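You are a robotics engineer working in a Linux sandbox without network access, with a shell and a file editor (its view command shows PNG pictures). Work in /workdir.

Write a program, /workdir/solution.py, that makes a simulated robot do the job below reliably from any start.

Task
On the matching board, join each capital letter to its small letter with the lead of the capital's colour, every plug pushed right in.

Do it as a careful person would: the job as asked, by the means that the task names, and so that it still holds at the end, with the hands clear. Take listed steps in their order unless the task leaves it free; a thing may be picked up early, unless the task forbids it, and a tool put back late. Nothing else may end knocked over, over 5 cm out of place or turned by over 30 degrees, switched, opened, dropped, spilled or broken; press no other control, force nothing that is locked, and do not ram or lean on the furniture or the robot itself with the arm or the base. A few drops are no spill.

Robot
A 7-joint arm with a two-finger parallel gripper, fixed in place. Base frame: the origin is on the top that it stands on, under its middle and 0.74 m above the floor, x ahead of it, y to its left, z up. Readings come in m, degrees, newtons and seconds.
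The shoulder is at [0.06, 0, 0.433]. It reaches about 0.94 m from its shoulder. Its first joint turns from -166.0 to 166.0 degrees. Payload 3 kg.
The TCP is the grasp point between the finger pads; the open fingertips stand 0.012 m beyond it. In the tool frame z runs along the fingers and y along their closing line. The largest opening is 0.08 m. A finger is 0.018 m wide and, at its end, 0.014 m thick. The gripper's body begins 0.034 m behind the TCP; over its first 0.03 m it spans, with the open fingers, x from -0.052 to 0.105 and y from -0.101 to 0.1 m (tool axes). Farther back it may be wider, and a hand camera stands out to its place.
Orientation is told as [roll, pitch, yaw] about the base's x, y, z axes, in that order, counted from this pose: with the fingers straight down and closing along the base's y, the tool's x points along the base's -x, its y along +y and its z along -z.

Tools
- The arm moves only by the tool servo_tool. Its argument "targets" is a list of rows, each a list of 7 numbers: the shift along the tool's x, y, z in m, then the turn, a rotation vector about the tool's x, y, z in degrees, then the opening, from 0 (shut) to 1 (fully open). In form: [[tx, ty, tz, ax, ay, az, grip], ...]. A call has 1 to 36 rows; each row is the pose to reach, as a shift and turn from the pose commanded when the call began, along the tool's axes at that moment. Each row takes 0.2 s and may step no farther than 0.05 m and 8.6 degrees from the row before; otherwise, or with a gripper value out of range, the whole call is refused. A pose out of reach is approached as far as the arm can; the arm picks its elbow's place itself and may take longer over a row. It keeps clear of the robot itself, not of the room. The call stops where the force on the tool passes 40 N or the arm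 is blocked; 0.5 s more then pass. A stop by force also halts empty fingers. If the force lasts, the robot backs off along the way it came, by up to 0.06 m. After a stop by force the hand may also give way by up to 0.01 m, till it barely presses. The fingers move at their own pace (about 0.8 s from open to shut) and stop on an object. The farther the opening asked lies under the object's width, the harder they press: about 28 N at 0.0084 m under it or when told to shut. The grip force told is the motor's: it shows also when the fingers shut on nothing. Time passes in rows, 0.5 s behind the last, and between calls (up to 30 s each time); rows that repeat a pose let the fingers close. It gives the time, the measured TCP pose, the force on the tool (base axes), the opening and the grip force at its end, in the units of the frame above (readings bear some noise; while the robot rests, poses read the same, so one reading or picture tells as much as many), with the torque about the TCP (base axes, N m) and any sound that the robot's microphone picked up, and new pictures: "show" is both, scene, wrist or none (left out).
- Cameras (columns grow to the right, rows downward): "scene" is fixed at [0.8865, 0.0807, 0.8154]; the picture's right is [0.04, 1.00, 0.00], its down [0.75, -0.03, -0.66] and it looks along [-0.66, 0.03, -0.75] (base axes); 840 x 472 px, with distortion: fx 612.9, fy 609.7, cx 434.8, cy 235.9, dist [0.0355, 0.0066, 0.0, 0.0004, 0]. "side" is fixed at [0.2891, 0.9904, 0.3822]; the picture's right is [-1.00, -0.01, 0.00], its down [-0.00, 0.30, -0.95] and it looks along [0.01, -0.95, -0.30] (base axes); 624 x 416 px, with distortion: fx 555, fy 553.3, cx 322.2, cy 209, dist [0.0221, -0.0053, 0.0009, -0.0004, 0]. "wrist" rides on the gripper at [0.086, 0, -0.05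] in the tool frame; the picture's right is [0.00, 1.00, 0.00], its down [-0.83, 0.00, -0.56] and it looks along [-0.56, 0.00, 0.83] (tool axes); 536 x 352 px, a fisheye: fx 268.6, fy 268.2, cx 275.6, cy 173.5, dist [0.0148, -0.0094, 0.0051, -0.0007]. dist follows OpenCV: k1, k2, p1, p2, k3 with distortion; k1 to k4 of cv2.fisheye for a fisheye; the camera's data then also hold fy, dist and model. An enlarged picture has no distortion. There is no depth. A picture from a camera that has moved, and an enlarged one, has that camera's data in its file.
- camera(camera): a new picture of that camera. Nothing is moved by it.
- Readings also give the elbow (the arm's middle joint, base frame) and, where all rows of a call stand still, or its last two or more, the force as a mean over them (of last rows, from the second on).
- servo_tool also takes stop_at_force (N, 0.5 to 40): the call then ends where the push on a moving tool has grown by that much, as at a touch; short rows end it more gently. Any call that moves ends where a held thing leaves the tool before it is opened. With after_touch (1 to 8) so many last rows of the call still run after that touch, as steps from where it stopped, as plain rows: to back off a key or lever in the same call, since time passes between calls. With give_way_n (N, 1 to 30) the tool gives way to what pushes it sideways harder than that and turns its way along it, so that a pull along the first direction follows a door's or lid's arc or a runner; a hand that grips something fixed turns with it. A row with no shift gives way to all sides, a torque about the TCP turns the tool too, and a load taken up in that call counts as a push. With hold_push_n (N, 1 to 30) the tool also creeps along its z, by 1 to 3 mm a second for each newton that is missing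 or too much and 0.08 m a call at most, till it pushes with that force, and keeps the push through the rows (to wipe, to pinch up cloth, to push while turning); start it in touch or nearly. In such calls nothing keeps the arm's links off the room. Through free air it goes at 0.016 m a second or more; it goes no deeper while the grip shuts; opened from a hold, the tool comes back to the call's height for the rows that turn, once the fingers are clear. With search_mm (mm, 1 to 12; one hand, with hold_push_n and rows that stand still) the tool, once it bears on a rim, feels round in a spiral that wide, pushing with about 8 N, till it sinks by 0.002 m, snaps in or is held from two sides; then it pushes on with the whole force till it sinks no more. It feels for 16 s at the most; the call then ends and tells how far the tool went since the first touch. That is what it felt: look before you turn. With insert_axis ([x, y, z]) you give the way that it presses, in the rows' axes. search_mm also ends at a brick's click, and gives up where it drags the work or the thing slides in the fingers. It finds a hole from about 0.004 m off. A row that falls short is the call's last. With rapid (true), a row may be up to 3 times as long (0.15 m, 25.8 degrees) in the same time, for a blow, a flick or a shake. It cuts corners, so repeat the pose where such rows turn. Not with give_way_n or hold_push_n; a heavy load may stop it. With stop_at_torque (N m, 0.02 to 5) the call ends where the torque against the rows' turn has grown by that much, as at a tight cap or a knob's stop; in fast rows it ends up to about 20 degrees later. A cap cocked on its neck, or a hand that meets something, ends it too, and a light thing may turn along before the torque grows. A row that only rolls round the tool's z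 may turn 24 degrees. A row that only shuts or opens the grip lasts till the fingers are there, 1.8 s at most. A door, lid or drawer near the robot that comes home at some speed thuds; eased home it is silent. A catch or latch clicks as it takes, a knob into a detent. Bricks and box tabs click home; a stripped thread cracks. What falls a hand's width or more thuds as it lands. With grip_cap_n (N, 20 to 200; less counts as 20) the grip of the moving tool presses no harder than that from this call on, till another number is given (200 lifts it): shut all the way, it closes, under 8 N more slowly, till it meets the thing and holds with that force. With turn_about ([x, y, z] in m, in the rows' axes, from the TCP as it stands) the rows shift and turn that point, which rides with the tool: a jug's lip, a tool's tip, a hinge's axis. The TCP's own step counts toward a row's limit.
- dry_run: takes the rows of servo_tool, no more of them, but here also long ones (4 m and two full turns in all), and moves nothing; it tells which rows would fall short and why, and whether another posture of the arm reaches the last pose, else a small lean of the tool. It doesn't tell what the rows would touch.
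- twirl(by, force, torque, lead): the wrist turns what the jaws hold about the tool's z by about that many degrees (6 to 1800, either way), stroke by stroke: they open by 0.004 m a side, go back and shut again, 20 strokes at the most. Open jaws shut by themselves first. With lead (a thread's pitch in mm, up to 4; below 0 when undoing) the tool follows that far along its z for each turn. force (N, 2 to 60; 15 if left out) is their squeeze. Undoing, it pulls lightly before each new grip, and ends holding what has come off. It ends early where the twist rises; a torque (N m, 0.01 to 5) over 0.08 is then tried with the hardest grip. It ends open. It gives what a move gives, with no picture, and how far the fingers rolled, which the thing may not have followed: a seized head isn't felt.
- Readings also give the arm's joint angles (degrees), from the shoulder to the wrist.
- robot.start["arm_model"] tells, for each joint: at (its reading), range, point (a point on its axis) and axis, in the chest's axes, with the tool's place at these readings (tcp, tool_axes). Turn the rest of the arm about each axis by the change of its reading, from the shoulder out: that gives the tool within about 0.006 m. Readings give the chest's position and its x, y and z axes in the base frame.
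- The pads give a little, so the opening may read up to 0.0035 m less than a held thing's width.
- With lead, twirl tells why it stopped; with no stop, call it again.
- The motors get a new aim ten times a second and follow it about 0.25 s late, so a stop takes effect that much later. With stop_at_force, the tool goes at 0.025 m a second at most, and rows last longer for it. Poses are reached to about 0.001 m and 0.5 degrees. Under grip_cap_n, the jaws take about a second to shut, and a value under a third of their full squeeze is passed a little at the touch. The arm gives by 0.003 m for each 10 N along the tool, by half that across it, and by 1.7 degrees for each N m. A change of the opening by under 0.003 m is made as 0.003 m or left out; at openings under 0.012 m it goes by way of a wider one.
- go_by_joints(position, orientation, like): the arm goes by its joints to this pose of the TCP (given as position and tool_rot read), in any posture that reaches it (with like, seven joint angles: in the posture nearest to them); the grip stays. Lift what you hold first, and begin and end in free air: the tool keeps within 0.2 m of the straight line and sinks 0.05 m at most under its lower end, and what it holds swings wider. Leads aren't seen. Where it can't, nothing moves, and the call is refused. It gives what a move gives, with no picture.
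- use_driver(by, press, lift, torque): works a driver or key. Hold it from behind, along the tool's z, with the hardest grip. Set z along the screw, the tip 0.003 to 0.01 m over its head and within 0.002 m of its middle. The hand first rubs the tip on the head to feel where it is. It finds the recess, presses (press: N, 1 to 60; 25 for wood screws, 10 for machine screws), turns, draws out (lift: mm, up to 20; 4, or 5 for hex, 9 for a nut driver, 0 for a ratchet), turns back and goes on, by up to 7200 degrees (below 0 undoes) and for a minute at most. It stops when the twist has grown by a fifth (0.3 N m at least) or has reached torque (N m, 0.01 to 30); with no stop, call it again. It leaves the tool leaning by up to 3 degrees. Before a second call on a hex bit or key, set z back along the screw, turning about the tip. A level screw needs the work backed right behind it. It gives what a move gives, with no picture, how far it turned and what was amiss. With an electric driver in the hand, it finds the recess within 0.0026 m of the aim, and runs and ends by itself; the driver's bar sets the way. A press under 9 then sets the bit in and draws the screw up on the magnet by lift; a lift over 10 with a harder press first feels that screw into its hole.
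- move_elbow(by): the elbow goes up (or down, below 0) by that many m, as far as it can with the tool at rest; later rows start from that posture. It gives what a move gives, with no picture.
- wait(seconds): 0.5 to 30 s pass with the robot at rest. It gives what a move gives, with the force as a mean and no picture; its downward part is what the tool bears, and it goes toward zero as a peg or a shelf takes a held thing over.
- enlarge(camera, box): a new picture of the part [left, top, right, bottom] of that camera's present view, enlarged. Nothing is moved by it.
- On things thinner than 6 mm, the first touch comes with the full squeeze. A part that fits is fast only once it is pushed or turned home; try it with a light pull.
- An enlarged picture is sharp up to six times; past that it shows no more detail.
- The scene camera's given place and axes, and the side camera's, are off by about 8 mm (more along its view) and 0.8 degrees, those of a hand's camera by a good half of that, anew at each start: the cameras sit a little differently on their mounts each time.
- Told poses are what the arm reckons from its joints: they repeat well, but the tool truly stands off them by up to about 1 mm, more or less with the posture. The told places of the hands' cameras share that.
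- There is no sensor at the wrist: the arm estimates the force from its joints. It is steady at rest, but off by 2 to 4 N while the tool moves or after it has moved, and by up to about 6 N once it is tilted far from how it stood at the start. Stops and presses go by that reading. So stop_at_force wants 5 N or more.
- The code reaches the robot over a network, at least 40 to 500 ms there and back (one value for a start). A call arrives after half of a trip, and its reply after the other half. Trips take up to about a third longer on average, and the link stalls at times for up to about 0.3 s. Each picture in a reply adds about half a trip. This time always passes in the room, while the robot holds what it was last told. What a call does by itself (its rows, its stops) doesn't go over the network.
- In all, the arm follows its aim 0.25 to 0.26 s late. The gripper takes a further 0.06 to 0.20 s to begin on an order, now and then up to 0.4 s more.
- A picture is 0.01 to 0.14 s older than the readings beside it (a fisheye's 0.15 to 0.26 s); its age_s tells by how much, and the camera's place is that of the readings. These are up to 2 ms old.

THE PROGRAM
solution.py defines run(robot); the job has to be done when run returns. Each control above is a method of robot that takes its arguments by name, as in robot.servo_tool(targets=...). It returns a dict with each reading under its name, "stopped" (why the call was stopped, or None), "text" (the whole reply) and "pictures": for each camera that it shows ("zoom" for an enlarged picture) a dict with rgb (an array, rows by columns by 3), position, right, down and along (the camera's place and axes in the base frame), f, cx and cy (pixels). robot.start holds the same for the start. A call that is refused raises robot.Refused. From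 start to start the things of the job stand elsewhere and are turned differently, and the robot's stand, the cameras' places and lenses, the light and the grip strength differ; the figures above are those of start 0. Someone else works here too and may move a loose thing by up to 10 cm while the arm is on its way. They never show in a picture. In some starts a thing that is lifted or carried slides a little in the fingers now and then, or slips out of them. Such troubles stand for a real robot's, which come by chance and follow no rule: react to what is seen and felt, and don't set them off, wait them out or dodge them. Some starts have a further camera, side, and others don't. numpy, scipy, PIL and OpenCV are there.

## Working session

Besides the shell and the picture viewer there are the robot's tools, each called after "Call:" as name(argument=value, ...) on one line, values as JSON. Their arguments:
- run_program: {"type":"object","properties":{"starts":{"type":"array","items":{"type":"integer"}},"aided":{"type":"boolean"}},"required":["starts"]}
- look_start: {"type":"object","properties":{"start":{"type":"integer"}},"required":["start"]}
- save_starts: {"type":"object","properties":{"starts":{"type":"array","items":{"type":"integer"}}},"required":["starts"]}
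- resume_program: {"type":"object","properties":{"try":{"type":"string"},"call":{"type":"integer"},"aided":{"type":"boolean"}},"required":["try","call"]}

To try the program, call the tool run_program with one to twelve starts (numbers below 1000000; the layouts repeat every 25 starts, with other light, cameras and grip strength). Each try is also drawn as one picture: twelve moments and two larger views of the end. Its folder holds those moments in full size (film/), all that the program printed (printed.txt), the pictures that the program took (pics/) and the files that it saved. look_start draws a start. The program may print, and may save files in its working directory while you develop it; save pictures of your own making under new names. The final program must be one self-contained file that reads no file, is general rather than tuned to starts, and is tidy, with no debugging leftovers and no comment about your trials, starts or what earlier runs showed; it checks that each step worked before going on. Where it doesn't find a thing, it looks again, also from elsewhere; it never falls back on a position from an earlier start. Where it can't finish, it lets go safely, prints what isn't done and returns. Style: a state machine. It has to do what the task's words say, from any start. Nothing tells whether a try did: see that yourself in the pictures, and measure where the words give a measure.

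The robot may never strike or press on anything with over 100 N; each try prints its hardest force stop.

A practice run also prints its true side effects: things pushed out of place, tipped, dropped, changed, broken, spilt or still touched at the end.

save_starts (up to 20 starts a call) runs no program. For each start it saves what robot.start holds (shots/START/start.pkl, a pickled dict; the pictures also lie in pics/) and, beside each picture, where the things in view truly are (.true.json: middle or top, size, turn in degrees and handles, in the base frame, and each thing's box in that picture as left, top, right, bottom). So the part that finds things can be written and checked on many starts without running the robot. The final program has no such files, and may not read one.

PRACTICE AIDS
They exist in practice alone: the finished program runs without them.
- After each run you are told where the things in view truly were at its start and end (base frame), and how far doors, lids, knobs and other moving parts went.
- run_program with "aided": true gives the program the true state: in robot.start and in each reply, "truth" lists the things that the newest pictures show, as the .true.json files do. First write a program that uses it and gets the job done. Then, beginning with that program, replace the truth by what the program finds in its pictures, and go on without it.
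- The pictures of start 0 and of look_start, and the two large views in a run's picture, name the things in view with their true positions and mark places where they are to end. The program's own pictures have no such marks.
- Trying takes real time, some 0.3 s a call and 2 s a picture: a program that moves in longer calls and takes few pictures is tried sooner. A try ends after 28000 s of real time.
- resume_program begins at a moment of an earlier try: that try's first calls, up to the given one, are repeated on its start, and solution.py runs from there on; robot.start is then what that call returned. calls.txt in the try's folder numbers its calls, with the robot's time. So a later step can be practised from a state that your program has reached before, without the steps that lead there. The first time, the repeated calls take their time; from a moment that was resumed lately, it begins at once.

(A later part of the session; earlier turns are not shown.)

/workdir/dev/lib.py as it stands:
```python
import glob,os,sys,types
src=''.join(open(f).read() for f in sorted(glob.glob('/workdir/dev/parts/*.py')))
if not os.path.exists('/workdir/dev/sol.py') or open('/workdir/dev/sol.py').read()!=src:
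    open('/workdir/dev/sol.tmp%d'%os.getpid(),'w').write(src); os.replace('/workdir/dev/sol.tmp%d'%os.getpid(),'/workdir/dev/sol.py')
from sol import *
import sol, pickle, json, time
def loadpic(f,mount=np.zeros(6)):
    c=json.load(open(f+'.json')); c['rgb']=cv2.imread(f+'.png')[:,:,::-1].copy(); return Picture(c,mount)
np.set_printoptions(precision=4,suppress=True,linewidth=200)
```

```bash
cd /workdir; sed -n 330,640p dev/parts/80_job.py; cat dev/debug.py dev/lim.py dev/mk.sh dev/resume.py dev/brief.sh
```

```text
            pose = Frame(place, turned(-np.radians(max(yaw - 10.0, 0.0)) * UP) @ hover.axes)
            poses.append(lifted(pose.shifted(unit(level(pose.axes[:, 0])) * 0.07 * min(distance / 0.29, 1.0))))
        return [*poses, hover]

    def carry(self):
        """Brings the plug upright over its socket."""
        arm, best = self.arm, (np.inf, None, None, None)
        trail = best_trail(self.room, self.clutter, self.lead, self.socket)[1] if self.anchor is None else None
        for cost, turn in insertion_turns(self.room, self.held, self.socket):
            down = self.way_to_socket(turn, trail)
            if cost < best[0] and all(down):
                path, ease = arm.route([], [*down, upright(self.held, self.board, self.socket, turn, -PIN)], self.aloft)
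                if path is not None and cost + 2.0 * (1.0 - ease) ** 2 < best[0]:
                    best = cost + 2.0 * (1.0 - ease) ** 2, turn, path, down
        _, turn, path, down = best
        if path is None:
            return self.relay
        arrived = arm.take(path, step=0.025) and self.holds_barrel() and arm.follow(down[1:], step=0.025, rest=2)
        self.turn, self.misses = turn, 0
        return self.align if arrived and self.holds_barrel() else self.relay

    def over_socket(self, height):
        return upright(self.held, self.board, self.socket, self.turn, height)

    def tip_height(self):
        return self.board.local(self.arm.pose.at(self.held.tip))[2]

    def toward_hand(self):
        return self.board.axes @ heading(self.turn - 90.0)

    def align(self):
        """Measures socket and plug with the same camera, and sets the pin just over the hole.

        The plug comes in level from the front, so that its barrel pushes hanging cords aside, not down.
        """
        arm, index = self.arm, self.socket
        high = arm.look(self.board.at(SOCKETS[index] + lattice((-0.085, 0.085), (-0.015, 0.06), 0.0)))
        if not self.palette.tiles_fit(high, self.board, self.capitals):
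            return self.regain_board
        sightings = sight_sockets(high, self.board, self.empty_sockets(), 0.006)
        sightings = sightings or sight_sockets(high, self.board, self.empty_sockets(), 0.016)
        self.room.board = fit_board(sightings, self.board, 0.005)
        if arm.sounds['pop'] > self.pops and self.anchor is not None and not self.spent(('pop', self.socket), 1):
            return self.check_anchor
        if not self.measure_held() or not self.has_room():
            return self.relay
        front = self.over_socket(0.007).shifted(0.025 * self.toward_hand())
        if not arm.feel([front.shifted(0.045 * UP), front, self.over_socket(0.007)]):
            return self.relay
        arm.follow([arm.pose])
        low = arm.look(square(self.board.socket(index), 0.025))
        self.room.board = fit_board(sightings + sight_sockets(low, self.board, [index], 0.004), self.board, 0.005)
        leads = [lead for lead, capital in enumerate(self.capitals) if capital != index]
        self.obstacle = cord_on_socket(self.board, index, [(picture, [self.palette.mask(picture, lead) for lead in leads])
                                                           for picture in (high, low)])
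        return self.enter if self.obstacle is None or self.spent(('sweep', index), 4) else self.sweep

    def check_anchor(self):
        """After the sound of a plug coming out: if it was this lead's, the plug in the hand goes there instead."""
        index = next(k for k, lead in self.room.seated.items() if lead == self.lead)
        if not is_empty(self.board, index, self.view(self.look_at_socket(index))):
            return self.align
        self.pops += 1
        self.home.discard(index)
        del self.room.seated[index]
        self.socket = self.capitals[self.lead]
        self.arm.follow([self.aloft(self.arm.pose)], step=0.015)
        return self.carry

    def sweep(self):
        """Pushes a cord off the socket with the pin, as far as there is room; every second time to the other side."""
        arm, (place, way) = self.arm, self.obstacle
        if self.tries['sweep', self.socket] % 2 == 0:
            way = -way
        hand = np.concatenate([BODY, finger_points(2 * PLUG_RADIUS)])
        start = self.over_socket(0.0006).shifted(place - 0.007 * way)
        ends = [start.shifted(length * way) for length in np.arange(0.015, 0.041, 0.005)]
        end = next((pose for pose in reversed(ends) if self.room.clearance(pose.at(hand)) > 0.002), ends[0])
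        if arm.feel([start.shifted(0.011 * UP), start.shifted(0.003 * UP)]):
            arm.settle(start, 0.0004)
            arm.feel([end], 8.0, 0.003)
        arm.feel([arm.pose.shifted(0.025 * UP)], 15.0)
        arm.follow([self.over_socket(HOVER)], step=0.015, rest=2)
        return self.align if self.holds_barrel() else self.relay

    def has_room(self):
        return self.turn in [turn for _, turn in insertion_turns(self.room, self.held, self.socket)]

    def regain_board(self):
        """Looks for the board from higher up, with the plug in the hand."""
        arm = self.arm
        if self.spent(('regain', self.socket), 4):
            return self.relay
        pose = self.aloft(replace(arm.pose, axes=hand_axes(yaw_of(arm.pose), 0.0)))
        if pose is None or not arm.follow([arm.pose.shifted(0.05 * UP), pose], step=0.025, rest=2):
            return self.relay
        return self.carry if self.track_board(arm.look(square(self.board.place, 0.26))) else self.relay

    def enter(self):
        """Lets the pin down into the hole; where it meets the rim instead, it is tried a little to one side."""
        arm = self.arm
        if not self.measure_held() or self.misses == len(PROBES):
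            return self.relay
        aside = self.toward_hand() * PROBES[self.misses]
        arm.settle(self.over_socket(0.003).shifted(aside), 0.00025)
        if not arm.feel([self.over_socket(-0.0045).shifted(aside)], 5.0, 0.0008) and self.tip_height() < -0.0009:
            arm.feel([self.over_socket(-0.0055).shifted(aside)], 10.0, 0.0008)
        return self.push if self.tip_height() < -0.0023 else self.withdraw

    def withdraw(self):
        self.misses += 1
        self.arm.follow([self.arm.pose.shifted((0.012 - self.tip_height()) * UP)], step=0.005, rest=2)
        return self.enter

    def bear_down(self, depth, force):
        """Pushes straight down until the force or the depth is reached, and eases off.  True if a plug snapped in."""
        arm, snaps = self.arm, self.arm.sounds['snap']
        goal = arm.pose.shifted(-depth * self.board.axes[:, 2])
        if arm.feel([goal], force, 0.002):
            arm.follow([arm.pose.shifted(arm.pose.place - goal.place)])
        return arm.sounds['snap'] > snaps

    def push(self):
        """Pushes the plug in, as far as the fingers' hold on its barrel allows; one that is aslant is first set straight."""
        arm, straight = self.arm, straightened(self.held, self.socket)
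        if np.linalg.norm(self.held.tip - straight.tip) > 0.0005:
            arm.feel([arm.pose.shifted(arm.pose.axes @ (self.held.tip - straight.tip) - 0.002 * UP)], 14.0, 0.001)
            self.held = straight
        self.snaps = arm.sounds['snap']
        self.proud = 0.0 if self.bear_down(self.tip_height() + PIN + 0.007, 18.0) else 0.006
        self.presses = 0
        return self.release if self.tip_height() < -0.0055 else self.withdraw

    def over_rim(self, height):
        """The pose in which the fingers' lowest corners are this high over the barrel of a plug that is home."""
        axes = self.over_socket(0.0).axes
        return Frame(self.board.socket(self.socket) + (BARREL + height) * self.board.axes[:, 2] - axes @ CORNER, axes)

    def release(self):
        """Opens the fingers, raises them beside the cord and sees how far in the plug is."""
        index = self.socket
        self.arm.grip(0.024)
        self.arm.follow([self.over_rim(0.008)], step=0.004, rest=2)
        picture = self.look_at_socket(index)
        seen = standing_height(self.board, index, self.view(picture))
        self.proud = self.proud if seen is None else max(seen, 0.0)
        if self.proud > HOME:
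            masks = [self.palette.mask(picture, lead) for lead in range(len(self.capitals)) if lead != self.lead]
            pinched = seen is not None and not self.tries['inspect', index] and cord_under(self.board, index, picture, masks)
            if self.presses < 3 and not (pinched and self.tries['pull', index] < 2):
                return self.press
            if not self.spent(('pull', index), 4):
                self.obstacle = (np.zeros(3), -self.toward_hand()) if pinched else None
                return self.pull_out
        else:
            self.home.add(index)
        self.room.seated[index] = self.lead
        return self.leave

    def look_at_socket(self, index):
        return self.arm.look(self.board.socket(index) + lattice((-0.015, 0.015), (-0.015, 0.015), (-0.004, 0.05)))

    def press(self):
        """Shuts the fingers on the cord's sleeve, so that they bear on the barrel's rim, and presses the plug home."""
        self.presses += 1
        self.arm.settle(self.over_rim(self.proud + 0.002), 0.0006)
        self.arm.grip(0.0)
        if self.arm.gap < 0.002:
            self.arm.grip(0.024)
            return self.leave
        snapped = self.bear_down(self.proud + 0.016, 35.0)
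        self.proud = 0.0 if snapped else (self.arm.pose.place - self.over_rim(0.0015).place)[2]
        return self.release

    def pull_out(self):
        """Takes a plug that won't go home by its barrel, and draws it out for a new start."""
        arm, self.held, self.misses = self.arm, gripped(self.lead), 0
        arm.settle(self.over_socket(self.proud - PIN), 0.0006)
        arm.grip(0.0)
        low, pops = arm.pose, arm.sounds['pop']
        drawn = arm.feel([self.over_socket(0.012)], 30.0, 0.002)
        self.pops += arm.sounds['pop'] - pops
        stuck = arm.sounds['snap'] > self.snaps and arm.sounds['pop'] == pops      # then the board has come up with it
        if stuck or not (drawn and self.holds_barrel() and self.measure_held()):
            arm.feel([low], 15.0, 0.002)
            return self.release
        if self.obstacle is not None:
            return self.sweep
        arm.follow([self.over_socket(HOVER)], step=0.015, rest=2)
        return self.align

    def leave(self):
        """Draws the open fingers back from the plug."""
        arm, self.held = self.arm, None
        arm.feel([arm.pose.shifted(-0.03 * arm.pose.axes[:, 2])], 15.0)
        arm.follow([arm.pose.shifted(-0.06 * arm.pose.axes[:, 2])], step=0.02, rest=0)
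        return self.overlook

    def relay(self):
        """Lays the lead down where there is room to take its plug the right way."""
        arm, held, anchor = self.arm, self.held, self.anchor
        if not self.holding():
            return self.let_go
        hand = np.concatenate([BODY, finger_points(0.03)])
        lean = np.clip(grip_angle(held) * np.sign(held.axis[0]), -30.0, PICK_LEAN)
        steps = [(0.05, 0.16)] if anchor is not None else [(0.29, 0.3), (0.14, 0.14)]
        up, best = [top for top in [self.aloft(arm.pose)] if top and top.place[2] > arm.pose.place[2] + 0.05], (np.inf, None, None)
        for cost, middle, way in berths(self.room, self.clutter, self.lead, self.grasp.plug.middle, anchor)[:200]:
            if cost > best[0]:
                break
            yaw = azimuth(way) + (180.0 if held.axis[0] > 0 else 0.0)
            pose = pinch(middle - way * (0.05 if self.grasp.by_cord else 0.005), yaw, lean, 0.0)
            high = [lifted(Frame(level(pose.place - back * way, height), hand_axes(yaw, min(lean, 20.0)))) for back, height in steps]
            down = [self.aloft(high[0]), *high, pose.shifted(0.05 * UP - 0.03 * way), pose.shifted(0.02 * UP), pose]
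            if all(down) and min(self.room.clearance(low.at(hand)) for low in down[-3:]) > 0.005:
                path, ease = arm.route(up, down, self.aloft)
                cost += 3.0 * (1.0 - ease) ** 2 + 2.0 * sum(pose.near(other, 0.04, 181.0) for other in self.tried)
                if path is not None and cost < best[0]:
                    best = cost, path, down
        _, path, down = best
        if path is not None and arm.take(path, 0.025) and self.holding() and arm.follow(down[1:-2], 0.025):
            if arm.feel(down[-2:-1], 12.0):
                arm.feel(down[-1:], 6.0, 0.003)
            return self.let_go
        if anchor is None and self.holding() and not self.spent(('unwind', self.socket), 2) and arm.unwind(HANG_HEIGHT + 0.06):
            return self.relay
        return self.set_down

    def set_down(self):
        """Takes what the hand still holds back to where it lay, or else straight down, till it touches something."""
        arm, down = self.arm, self.grasp.approach
        if self.holding() and arm.pose.place[2] > 0.06:
            path, _ = arm.route([], [lifted(down[0], 0.2), *down])
            if path is not None and arm.take(path, 0.025):
                arm.feel(down, 8.0)
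        for _ in range(3):
            if self.holding() and arm.pose.place[2] > 0.03:
                arm.feel([replace(arm.pose, place=level(arm.pose.place, 0.02))], 6.0)
        return self.let_go

    def let_go(self):
        self.arm.grip(max(self.arm.gap + 0.012, 0.02))
        self.held = None
        return self.back_off

    def back_off(self):
        """Takes the empty hand up out of the way."""
        self.arm.feel([Grasp(self.arm.pose, 0, 0, None, False).approach[0]], 20.0)
        return self.overlook

    def inspect(self):
        """Looks at the plugs from the front.  One that is gone is sought again; if one was heard to come loose,
        those that seem to stand out are pressed again."""
        seated = self.room.seated
        heights, empty = {index: [] for index in seated}, Counter()
        self.arm.opening = WIDEST
        for turn in (-25.0, 25.0):
            doubted = [index for index in seated if min(heights[index], default=1.0) > HOME]
            if doubted and self.arm.travel(viewpoint(self.board.place, 0.3, azimuth(self.board.axes[:, 1]) + turn, -16.0)):
                for index in doubted:
                    view = self.view(self.look_at_socket(index), seated[index])
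                    height = standing_height(self.board, index, view)
                    heights[index] += [] if height is None else [height]
                    empty[index] += is_empty(self.board, index, view)
        for index in sorted(seated, key=lambda k: -empty[k]):
            loosened = self.arm.sounds['pop'] > self.pops
            gone = empty[index] > (0 if loosened else 1)
            if (gone or loosened and min(heights[index], default=1.0) > HOME) and not self.spent(('inspect', index), 2):
                self.home.discard(index)
                self.lead, self.socket = seated.pop(index), index
                self.pops += gone and loosened
                return self.overlook if gone else self.revisit
        return self.finish

    def revisit(self):
        """Brings the open fingers back to a plug that may stand out."""
        arm, self.held = self.arm, gripped(self.lead)
        self.presses, self.proud, arm.opening = 0, 0.006, 0.024
        for _, self.turn in insertion_turns(self.room, self.held, self.socket)[:1]:
            self.grasp = Grasp(self.over_socket(-PIN), arm.opening, 0.0, self.held, False)
            pose = self.over_rim(0.012)
            if arm.travel(pose.shifted(-0.12 * pose.axes[:, 2])) and arm.feel([pose], 12.0):
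                return self.release
        self.room.seated[self.socket] = self.lead
        return self.leave

    def finish(self):
        """Takes the hand clear and tells what isn't done."""
        self.arm.opening = WIDEST
        self.arm.follow([lifted(self.arm.pose, TRAVEL_HEIGHT + 0.1)])
        if not self.capitals:
            print('Not done: the matching board was not found.')
        for lead, sockets in enumerate(zip(self.capitals, self.smalls)):
            for letter, index in zip((LETTERS[lead], LETTERS[lead].lower()), sockets):
                if index not in self.home:
                    print(f'Not done: no plug is pushed home at {letter}.')


def run(robot):
    Job(robot).run()


# ---- development only
import pickle as _pk, time as _t, traceback as _tb, sys as _sys
np.set_printoptions(precision=4, suppress=True, linewidth=200)
_LOG = []
import builtins as _b
_OUT = []
def print(*a, **k):
    line = ' '.join(map(str, a)); _OUT.append(line)
    if line.startswith(('Not done', 'real', 'Traceback', 'LIMIT')): _b.print(line)
NAMES = ['pink', 'yellow', 'green', 'blue']
LIMIT = 1200
STOP = lambda job: False
class _Spy:
    def __init__(s, robot):
        s._r = robot; s.n = 0; s.truth = None; s.clock = 0; s.last = None
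    def __getattr__(s, name):
        v = getattr(s._r, name)
        if name in ('start', 'Refused'): return v
        def call(**kw):
            s.n += 1
            r = v(**kw)
            s.clock = r.get('clock', s.clock); s.truth = r.get('truth')
            if name == 'enlarge': s.last = r
            else:
                x = []
                if r['stopped'] and not (_J.now == 'take' and kw.get('stop_at_force') == 5.0): x.append('STOP ' + r['stopped'][15:70].replace('the force on the tool changed by', 'dF'))
                if r.get('heard'): x.append('heard %s' % r['heard'])
                if name == 'servo_tool' and 'out of reach' in r['text']: x.append('SHORT ' + r['text'][r['text'].index('out of reach') + 43:].split('\n')[0][:40] + str(r['joint angles']))
                if name == 'go_by_joints': x.append('JUMP')
                if x: print('     #%d' % s.n, *x, r['position'], 'F', r['wrist_force'])
            return r
        return call
def _wrap(cls, name, after):
    f = getattr(cls, name)
    def g(self, *a, **k):
        r = f(self, *a, **k); after(self, r, *a, **k); return r
    setattr(cls, name, g)
def _pl(p): return '(%s %s az%.0f dip%.0f)' % (NAMES[p.lead][0], p.middle.round(3), azimuth(p.axis), p.dip)
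def _ang(h): return np.degrees(np.arctan2(h.axis[2], h.axis[0]))
def _true(j, point):
    T = [t for t in j.arm.robot.truth or [] if t['name'] == NAMES[j.lead] + ' plug']
    return min(T, key=lambda t: np.linalg.norm(point - t['centre'])) if T else None
def _look(arm, pic, pts):
    who = _sys._getframe(2).f_code.co_name
    _LOG.append(dict(n=arm.robot.n, who=who, pic={k: v for k, v in arm.robot.last['pictures']['zoom'].items() if k != 'rgb'}, truth=arm.robot.last.get('truth'),
                     state=_J.now, lead=_J.lead, socket=_J.socket, held=_J.held and (_J.held.middle.copy(), _J.held.axis.copy()), mount=arm.mount.copy(),
                     board=_J.room and (_J.board.place, _J.board.axes), seated=_J.room and dict(_J.room.seated), reading=arm.reply['position'], angles=arm.angles))
_wrap(Arm, 'look', _look)
_wrap(Job, 'look_closely', lambda j, r, *a: print('     near', *map(_pl, j.plugs), '+%d' % (len(j.nearby.plugs) - len(j.plugs))))
def _conf(j, r, g):
    print('     grasp cost %.1f yaw %.0f lean %.0f open %.3f%s' % (g.cost, yaw_of(g.pose), np.degrees(np.arcsin(g.pose.axes[2, 0])), g.opening, ' CORD' * g.by_cord), '->', r and _pl(r.plug), np.round(np.degrees(j.arm.angles)).astype(int))
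_wrap(Job, 'confirm', _conf)
def _desc(j, r, p):
    if not r or abs(j.arm.pose.place[2] - p.place[2]) > 0.0015: print('     descend', r, 'dz %.4f' % (j.arm.pose.place[2] - p.place[2]))
_wrap(Job, 'descend', _desc)
def _held(j, r):
    p = j.held.carried_by(j.arm.pose); t = _true(j, p.middle)
    print('     held %s a%.1f grip%s tilt %.1f true %s gap %s' % (r, _ang(j.held), np.round(j.held.at(GRIP_BACK) * 1000, 1), 90 - p.dip, t and t['tilt'], j.arm.gap))
_wrap(Job, 'measure_held', _held)
_sh = standing_height
def standing_height(board, index, view):
    r = _sh(board, index, view)
    T = [t for t in _J.arm.robot.truth or [] if t['name'].endswith('plug') and np.linalg.norm(t['centre'] - board.socket(index)) < 0.03]
    print('     stands', r if r is None else round(r * 1000, 2), 'ABCDcadb'[index], T and T[0]['centre'])
    return r
_cu = cord_under
def cord_under(*a):
    r = _cu(*a)
    if r: print('     pinched')
    return r
_bt = best_trail
def best_trail(*a):
    r = _bt(*a)
    if _J.now == 'carry': print('     trail az%.0f c%.1f' % (azimuth(r[1]), r[0]))
    return r
def _run(self):
    global _J
    _J = self; state = self.survey; t0 = _t.time()
    _LOG.append(dict(who='start', n=0, start={k: v for k, v in self.arm.robot.start.items() if k != 'truth'}))
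    self.now = 'start'
    if globals().get('RESUME'): state = RESUME(self)
    while state is not None:
        self.now = state.__name__
        if self.now not in ('choose', 'overlook'): print('#%d t%.0f %s' % (self.arm.robot.n, self.arm.robot.clock, self.now), '' if self.lead is None or self.now != 'seek' else '%s>%s' % (NAMES[self.lead], 'ABCDcadb'[self.socket]))
        _LOG.append(dict(n=self.arm.robot.n, who='state', state=self.now, job=_pk.dumps(_plain({k: v for k, v in self.__dict__.items() if k not in ('arm', 'clutter', 'nearby', 'overview')})), arm=(self.arm.mount, self.arm.bias, self.arm.opening),
                         angles=self.arm.angles, pose=(self.arm.pose.place, self.arm.pose.axes), clutter=_cl(self.clutter), nearby=_cl(self.nearby)))
        try: state = state()
        except Exception:
            print(_tb.format_exc()); break
        if self.now == 'study' and self.palette: print('     board', self.board.place, '%.1f' % azimuth(self.board.axes[:, 0]), 'table', self.room.table.ravel())
        if self.now == 'choose':
            u = [NAMES[a][0] + '<' + NAMES[b][0] for a in range(4) for b in range(4) if a != b and self.clutter.lies_under(a, b)]
            if u: print('     under', *u)
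        if self.now == 'align' and self.obstacle is not None: print('     cord at', *[np.round(v @ self.board.axes, 4)[:2] for v in self.obstacle])
        if self.now == 'carry' and state == self.align: print('     turn', self.turn, np.round(np.degrees(self.arm.angles)).astype(int))
        if self.now == 'relay': print('     laid', np.round(self.arm.pose.place, 3), 'yaw %.0f' % yaw_of(self.arm.pose))
        if self.now in ('enter', 'push') and self.held: print('     tip', np.round(1000 * (self.board.local(self.arm.pose.at(self.held.tip)) - SOCKETS[self.socket]), 1))
        if self.arm.robot.clock > LIMIT or STOP(self): print('LIMIT'); break
    print('real %.0f' % (_t.time() - t0), 't%.0f' % self.arm.robot.clock, 'home', sorted(self.home), ' '.join('%s%s:%d' % (*k, v) for k, v in self.tries.items() if v > 1 and isinstance(k, tuple)))
    _LOG.append(dict(n=self.arm.robot.n, who='end', truth=self.arm.robot.truth))
    _pk.dump(_LOG, open('log.pkl', 'wb'))
    open('trace.txt', 'w').write('\n'.join(_OUT) + '\n')
def _cl(c): return c and dict(grid=(c.grid.low, c.grid.step, c.grid.x.shape), leads=[np.packbits(m) for m in c.leads], plugs=_plain(c.plugs))
def _plain(o):
    if isinstance(o, (Frame, Plug, Room, Palette, Grasp)): return ('obj', type(o).__name__, _plain(o.__dict__))
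    if isinstance(o, Counter): return o
    if isinstance(o, dict): return {k: _plain(v) for k, v in o.items()}
    if isinstance(o, list): return [_plain(v) for v in o]
    return o
Job.run = _run
def run(robot):
    Job(_Spy(robot)).run()
LIMIT = 1800
STOP = lambda j: j.tries['seek', j.socket] > 5 or j.tries['regrip', j.socket] > 4
#!/bin/sh
cd /workdir/dev; cat parts/*.py debug.py $@ > ../solution.py; python3 -m pyflakes ../solution.py 2>/dev/null; python3 -c "
import sys; sys.path.insert(0,'..'); import solution"


# ---- development only: go on from a logged state.  Needs FROM = (run, call)
def _unplain(o):
    if isinstance(o, tuple) and len(o) == 3 and isinstance(o[0], str) and o[0] == 'obj':
        x = object.__new__(globals()[o[1]]); x.__dict__.update(_unplain(o[2])); return x
    if isinstance(o, Counter): return o
    if isinstance(o, dict): return {k: _unplain(v) for k, v in o.items()}
    if isinstance(o, list): return [_unplain(v) for v in o]
    return o
def _uncl(d):
    if not d: return None
    c = object.__new__(Clutter); low, step, shape = d['grid']
    c.grid = Grid(low, low + (np.array(shape) - 0.5) * step, step)
    c.leads = [np.unpackbits(m)[:shape[0] * shape[1]].reshape(shape).astype(bool) for m in d['leads']]; c.plugs = _unplain(d['plugs'])
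    return c
def run(robot):
    global RESUME
    name, call = FROM[:2]
    log = _pk.load(open('/workdir/runs/%s/log.pkl' % name, 'rb'))
    first = next((e['start'] for e in log if e['who'] == 'start'), None) or _pk.load(open('/workdir/shots/%s/start.pkl' % name.split('start')[1], 'rb'))
    e = [e for e in log if e['who'] == 'state' and e['n'] == call and (len(FROM) < 3 or e['state'] == FROM[2])][-1]
    now = {k: v for k, v in robot.start.items() if k != 'pictures'}
    if 'joint angles' not in now: now = {k: v for k, v in robot.wait(seconds=0.5).items() if k != 'pictures'}; call += 1
    robot.start.update(first); robot.start.update({k: v for k, v in now.items() if not k.startswith('chest')})
    spy = _Spy(robot); spy.n = call; spy.clock = now['clock']; spy.truth = now.get('truth')
    job = Job(spy)
    job.__dict__.update(_unplain(_pk.loads(e['job'])))
    job.arm.mount, job.arm.bias, job.arm.opening = e['arm']; job.arm.note(robot.start)
    job.clutter, job.nearby = _uncl(e['clutter']), _uncl(e['nearby'])
    if job.nearby: job.plugs = [p for p in job.nearby.plugs if p.lead == job.lead]
    RESUME = lambda j: (globals().get('PREP') or (lambda j: None))(j) or getattr(j, e['state'])
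    job.run()
#!/bin/sh
# one line a plug
for r in "$@"; do echo "== $r"; python3 - $r <<'PY'
import re,sys
out=[]
for l in open('/workdir/runs/%s/trace.txt'%sys.argv[1]):
    l=l.rstrip(); s=l.strip()
    m=re.match(r'#(\d+) t(\d+) (\w+) ?(.*)',l)
    if m:
        st=m.group(3)
        if st=='seek': out.append('\n#%s t%s %s:'%(m.group(1),m.group(2),m.group(4)))
        elif st not in('grasp','approach','take','carry','align','enter','push','release','leave','survey','study'): out.append('[#%s %s]'%(m.group(1),st.upper()))
    elif s.startswith('near'): out.append('n%d'%s.count('('))
    elif s.startswith('grasp cost'):
        w=s.split(); out.append('g%s/l%s%s%s'%(w[2],w[6],'/CORD'*('CORD' in s),'/NONE'*('None' in s)))
    elif s.startswith('held'):
        w=s.split(); m=re.search(r'tilt (\S+) true (\S+)',s); out.append(w[2]+('' if w[1]=='True' else '(unseen)'))
    elif s.startswith('laid'): out.append(re.sub(r' +',' ',s[5:]))
    elif s.startswith('trail'): out.append(s.split()[1])
    elif s.startswith('turn'): out.append('T'+s.split()[1])
    elif s.startswith('stands'): out.append('st'+s.split()[1])
    elif s.startswith(('tip','under')): pass
    elif s.startswith('#'):
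        h=re.search(r'heard ([a-z, ]+)',s)
        if h: out.append('<%s>'%h.group(1).strip())
        if 'SHORT' in s: out.append('SHORT'+s.split()[0])
        if 'JUMP' in s: out.append('JUMP')
        if 'STOP' in s and 'dF' not in s: out.append('!!'+s[:70])
    else: out.append('{'+s[:110]+'}')
print(' '.join(out))
PY
done
```

```bash
cd /workdir/dev; cat t40.py; echo ------; cat t41.py; echo -----; cat heldset.py | head -60; cp -r parts parts_028; nproc
```

```text
from heldset import *
import sys
ims=[]
for run in sys.argv[1:]:
    L=load(run,('<listcomp>','overlook')); es=[e for e in L if e['state']=='overlook'][-2:]
    pal=es[0]['job']['palette']; B=Board(*es[0]['board']); cap,sm=es[0]['job']['capitals'],es[0]['job']['smalls']
    g=Grid(B.place-[0.2,0.2,0],B.place+[0.1,0.2,0],0.001); P=g.points(0.10); im=np.zeros(P.shape); out=[]
    gap=box_gap(P[...,:2],STAND_MIDDLE[:2],STAND_HALF[:2])
    for e in es:
        m=e['picture'].shows(P); im[m]=e['picture'].sample(P)[m]
    for lead in range(4):
        M=np.max([e['picture'].sample(P,pal.mask(e['picture'],lead))*e['picture'].shows(P) for e in es],0)>0.4
        mid=(B.socket(cap[lead])+B.socket(sm[lead]))/2
        r=np.hypot(g.x-mid[0],g.y-mid[1]); M&=(r<0.17)&(B.local(P)[...,1]>0.06)
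        out.append('%s gap %4.0f chord %3.0f reach %3.0f'%(names[lead][0],1000*np.sort(gap[M])[:6].max(initial=-1),1000*box_gap(mid[:2],STAND_MIDDLE[:2],STAND_HALF[:2]),1000*np.sort(r[M])[-6:].min(initial=1)))
    print(run[4:],*out,es[0]['picture'].place.round(2),sep=' | ')
    im[np.abs(gap)<0.0005]=255,0,0
    im=np.ascontiguousarray(im[:300,:400,::-1].astype(np.uint8)); cv2.putText(im,run[9:],(3,13),0,0.45,(0,0,255),1); ims.append(im)
cols=3
while len(ims)%cols: ims.append(ims[0]*0)
cv2.imwrite('/workdir/v/a.jpg',np.vstack([np.hstack(ims[k:k+cols]) for k in range(0,len(ims),cols)]),[1,88])
------
from heldset import *
import sys
E=[]
for run in sys.argv[1:]:
    L=load(run,('look_closely',))
    for a,b in zip(L[::2],L[1::2]):
        job=a['job']; B=Board(*a['board']); lead=a['lead']; pal=job['palette']
        views=[(e['picture'],pal.mask(e['picture'],lead)) for e in (a,b)]
        P=locate_plugs(views,lead,B,np.array([SOCKETS[job['capitals'][lead]][0],TILE_V]))
        for p in P:
            t=true_plug(b,p)
            if t is None or t['centre'][2]>0.045 and t['tilt']<10: continue
            err=np.linalg.norm(p.at(0.012)-t['centre']); de=abs(p.dip)-abs(90-t['tilt']); E.append((err,de))
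            if err>0.004 or abs(de)>8: print(run[9:],b['n'],p.middle.round(3),'az%.0f dip%.0f'%(azimuth(p.axis),p.dip),'true',t['centre'],t['tilt'],'err %.1f'%(1000*err),'base az%.0f'%azimuth(b['picture'].place-a['picture'].place))
        if not P: print(run[9:],b['n'],'none',[t['centre'] for t in b['truth'] if t['name']==names[lead]+' plug'])
E=np.array(E); print(len(E),np.percentile(E[:,0],[50,90]),np.percentile(abs(E[:,1]),[50,90]))
-----
from lib import *
import glob,os
names=['pink','yellow','green','blue']
def hand_of(pic):
    A=Rotation.from_matrix(np.column_stack([pic['right'],pic['down'],pic['along']])).as_matrix()@EYE.axes.T
    return Frame(np.array(pic['position'])-A@EYE.place,A)
def unplain(o):
    if isinstance(o,tuple) and len(o)==3 and isinstance(o[0],str) and o[0]=='obj':
        x=object.__new__(getattr(sol,o[1])); x.__dict__.update(unplain(o[2])); return x
    if isinstance(o,Counter): return o
    if isinstance(o,dict): return {k:unplain(v) for k,v in o.items()}
    if isinstance(o,list): return [unplain(v) for v in o]
    return o
def load(run,who=('measure_held',)):
    L=pickle.load(open('/workdir/runs/%s/log.pkl'%run,'rb'))
    fs=sorted(glob.glob('/workdir/runs/%s/pics/*_zoom.png'%run),key=lambda f:int(os.path.basename(f).split('_')[0]))
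    fs=iter(fs); out=[]; job=None
    for e in L:
        if e['who']=='state': job=e['job']
        if 'pic' not in e: continue
        f=next(fs)
        if who is None or e['who'] in who:
            e=dict(e,file=f,job=unplain(pickle.loads(job)),hand=hand_of(e['pic']))
            e['picture']=Picture(dict(e['pic'],rgb=cv2.imread(f)[:,:,::-1].copy()),e['mount']); out.append(e)
    return out
def true_plug(e,p):
    T=[t for t in e['truth'] or [] if t['name']==names[e['lead']]+' plug']
    return min(T,key=lambda t:np.linalg.norm(p.at(0.012)-t['centre'])) if T else None
def uncl(d):
    if not d: return None
    c = object.__new__(Clutter); low, step, shape = d['grid']
    c.grid = Grid(low, low + (np.array(shape) - 0.5) * step, step)
    c.leads = [np.unpackbits(m)[:shape[0] * shape[1]].reshape(shape).astype(bool) for m in d['leads']]; c.plugs = unplain(d['plugs'])
    return c
class FakeRobot:
    def __init__(s,start): s.start=start
def states(run):
    L=pickle.load(open('/workdir/runs/%s/log.pkl'%run,'rb'))
    start=next(e['start'] for e in L if e['who']=='start')
    for k,e in enumerate(L):
        if e['who']!='state': continue
        j=Job(FakeRobot(start)); j.__dict__.update(unplain(pickle.loads(e['job'])))
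        j.arm.mount,j.arm.bias,j.arm.opening=e['arm']; j.arm.angles=e['angles']; j.arm.pose=Frame(*e['pose'])
        j.clutter,j.nearby=uncl(e['clutter']),uncl(e['nearby'])
        if j.nearby: j.plugs=[p for p in j.nearby.plugs if p.lead==j.lead]
        yield e,j,L[k+1:]
2
```

```bash
cd /workdir/dev; python3 t40.py $(cd ../runs; ls -d 028_*)
```

```text
start52 | p gap   60 chord 127 reach  74 | y gap   29 chord 142 reach 141 | g gap    6 chord 132 reach 126 | b gap   61 chord 147 reach 127 | [0.33 0.12 0.53]
start53 | p gap -1000 chord  86 reach 1000 | y gap    5 chord 108 reach 170 | g gap  -47 chord  92 reach 141 | b gap -1000 chord 126 reach 1000 | [0.33 0.17 0.53]
start54 | p gap   86 chord 147 reach  76 | y gap -1000 chord 151 reach 1000 | g gap   33 chord 147 reach 114 | b gap   73 chord 161 reach 116 | [0.33 0.18 0.52]
start55 | p gap -1000 chord 120 reach 1000 | y gap -1000 chord 112 reach 1000 | g gap    5 chord 117 reach 130 | b gap  -18 chord 116 reach 147 | [0.32 0.16 0.51]
start56 | p gap   76 chord 206 reach 140 | y gap   40 chord 154 reach 114 | g gap   61 chord 184 reach 124 | b gap   19 chord 147 reach 146 | [ 0.33 -0.16  0.52]
start62 | p gap   94 chord 111 reach 118 | y gap  113 chord 157 reach 119 | g gap   38 chord 126 reach 101 | b gap  114 chord 177 reach 130 | [0.33 0.17 0.51]
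start63 | p gap   99 chord 166 reach  78 | y gap   51 chord 123 reach 107 | g gap   33 chord 151 reach 137 | b gap   15 chord 118 reach 140 | [0.33 0.17 0.52]
start66 | p gap   -1 chord 112 reach 133 | y gap   38 chord 101 reach 104 | g gap    4 chord 102 reach 133 | b gap   53 chord 116 reach 106 | [0.32 0.2  0.52]
start67 | p gap  235 chord 267 reach  82 | y gap  188 chord 185 reach 111 | g gap  126 chord 239 reach 135 | b gap   90 chord 161 reach  75 | [0.39 0.17 0.52]
start68 | p gap   51 chord 128 reach  78 | y gap  214 chord 187 reach 120 | g gap   41 chord 143 reach 124 | b gap  184 chord 213 reach 160 | [0.34 0.21 0.51]
start69 | p gap   26 chord 149 reach 130 | y gap    2 chord 121 reach 124 | g gap   93 chord 133 reach  98 | b gap   -9 chord 123 reach 147 | [ 0.33 -0.13  0.52]
start74 | p gap   49 chord 136 reach 110 | y gap   22 chord 114 reach 126 | g gap   23 chord 127 reach 128 | b gap -1000 chord 118 reach 1000 | [0.33 0.17 0.53]
```

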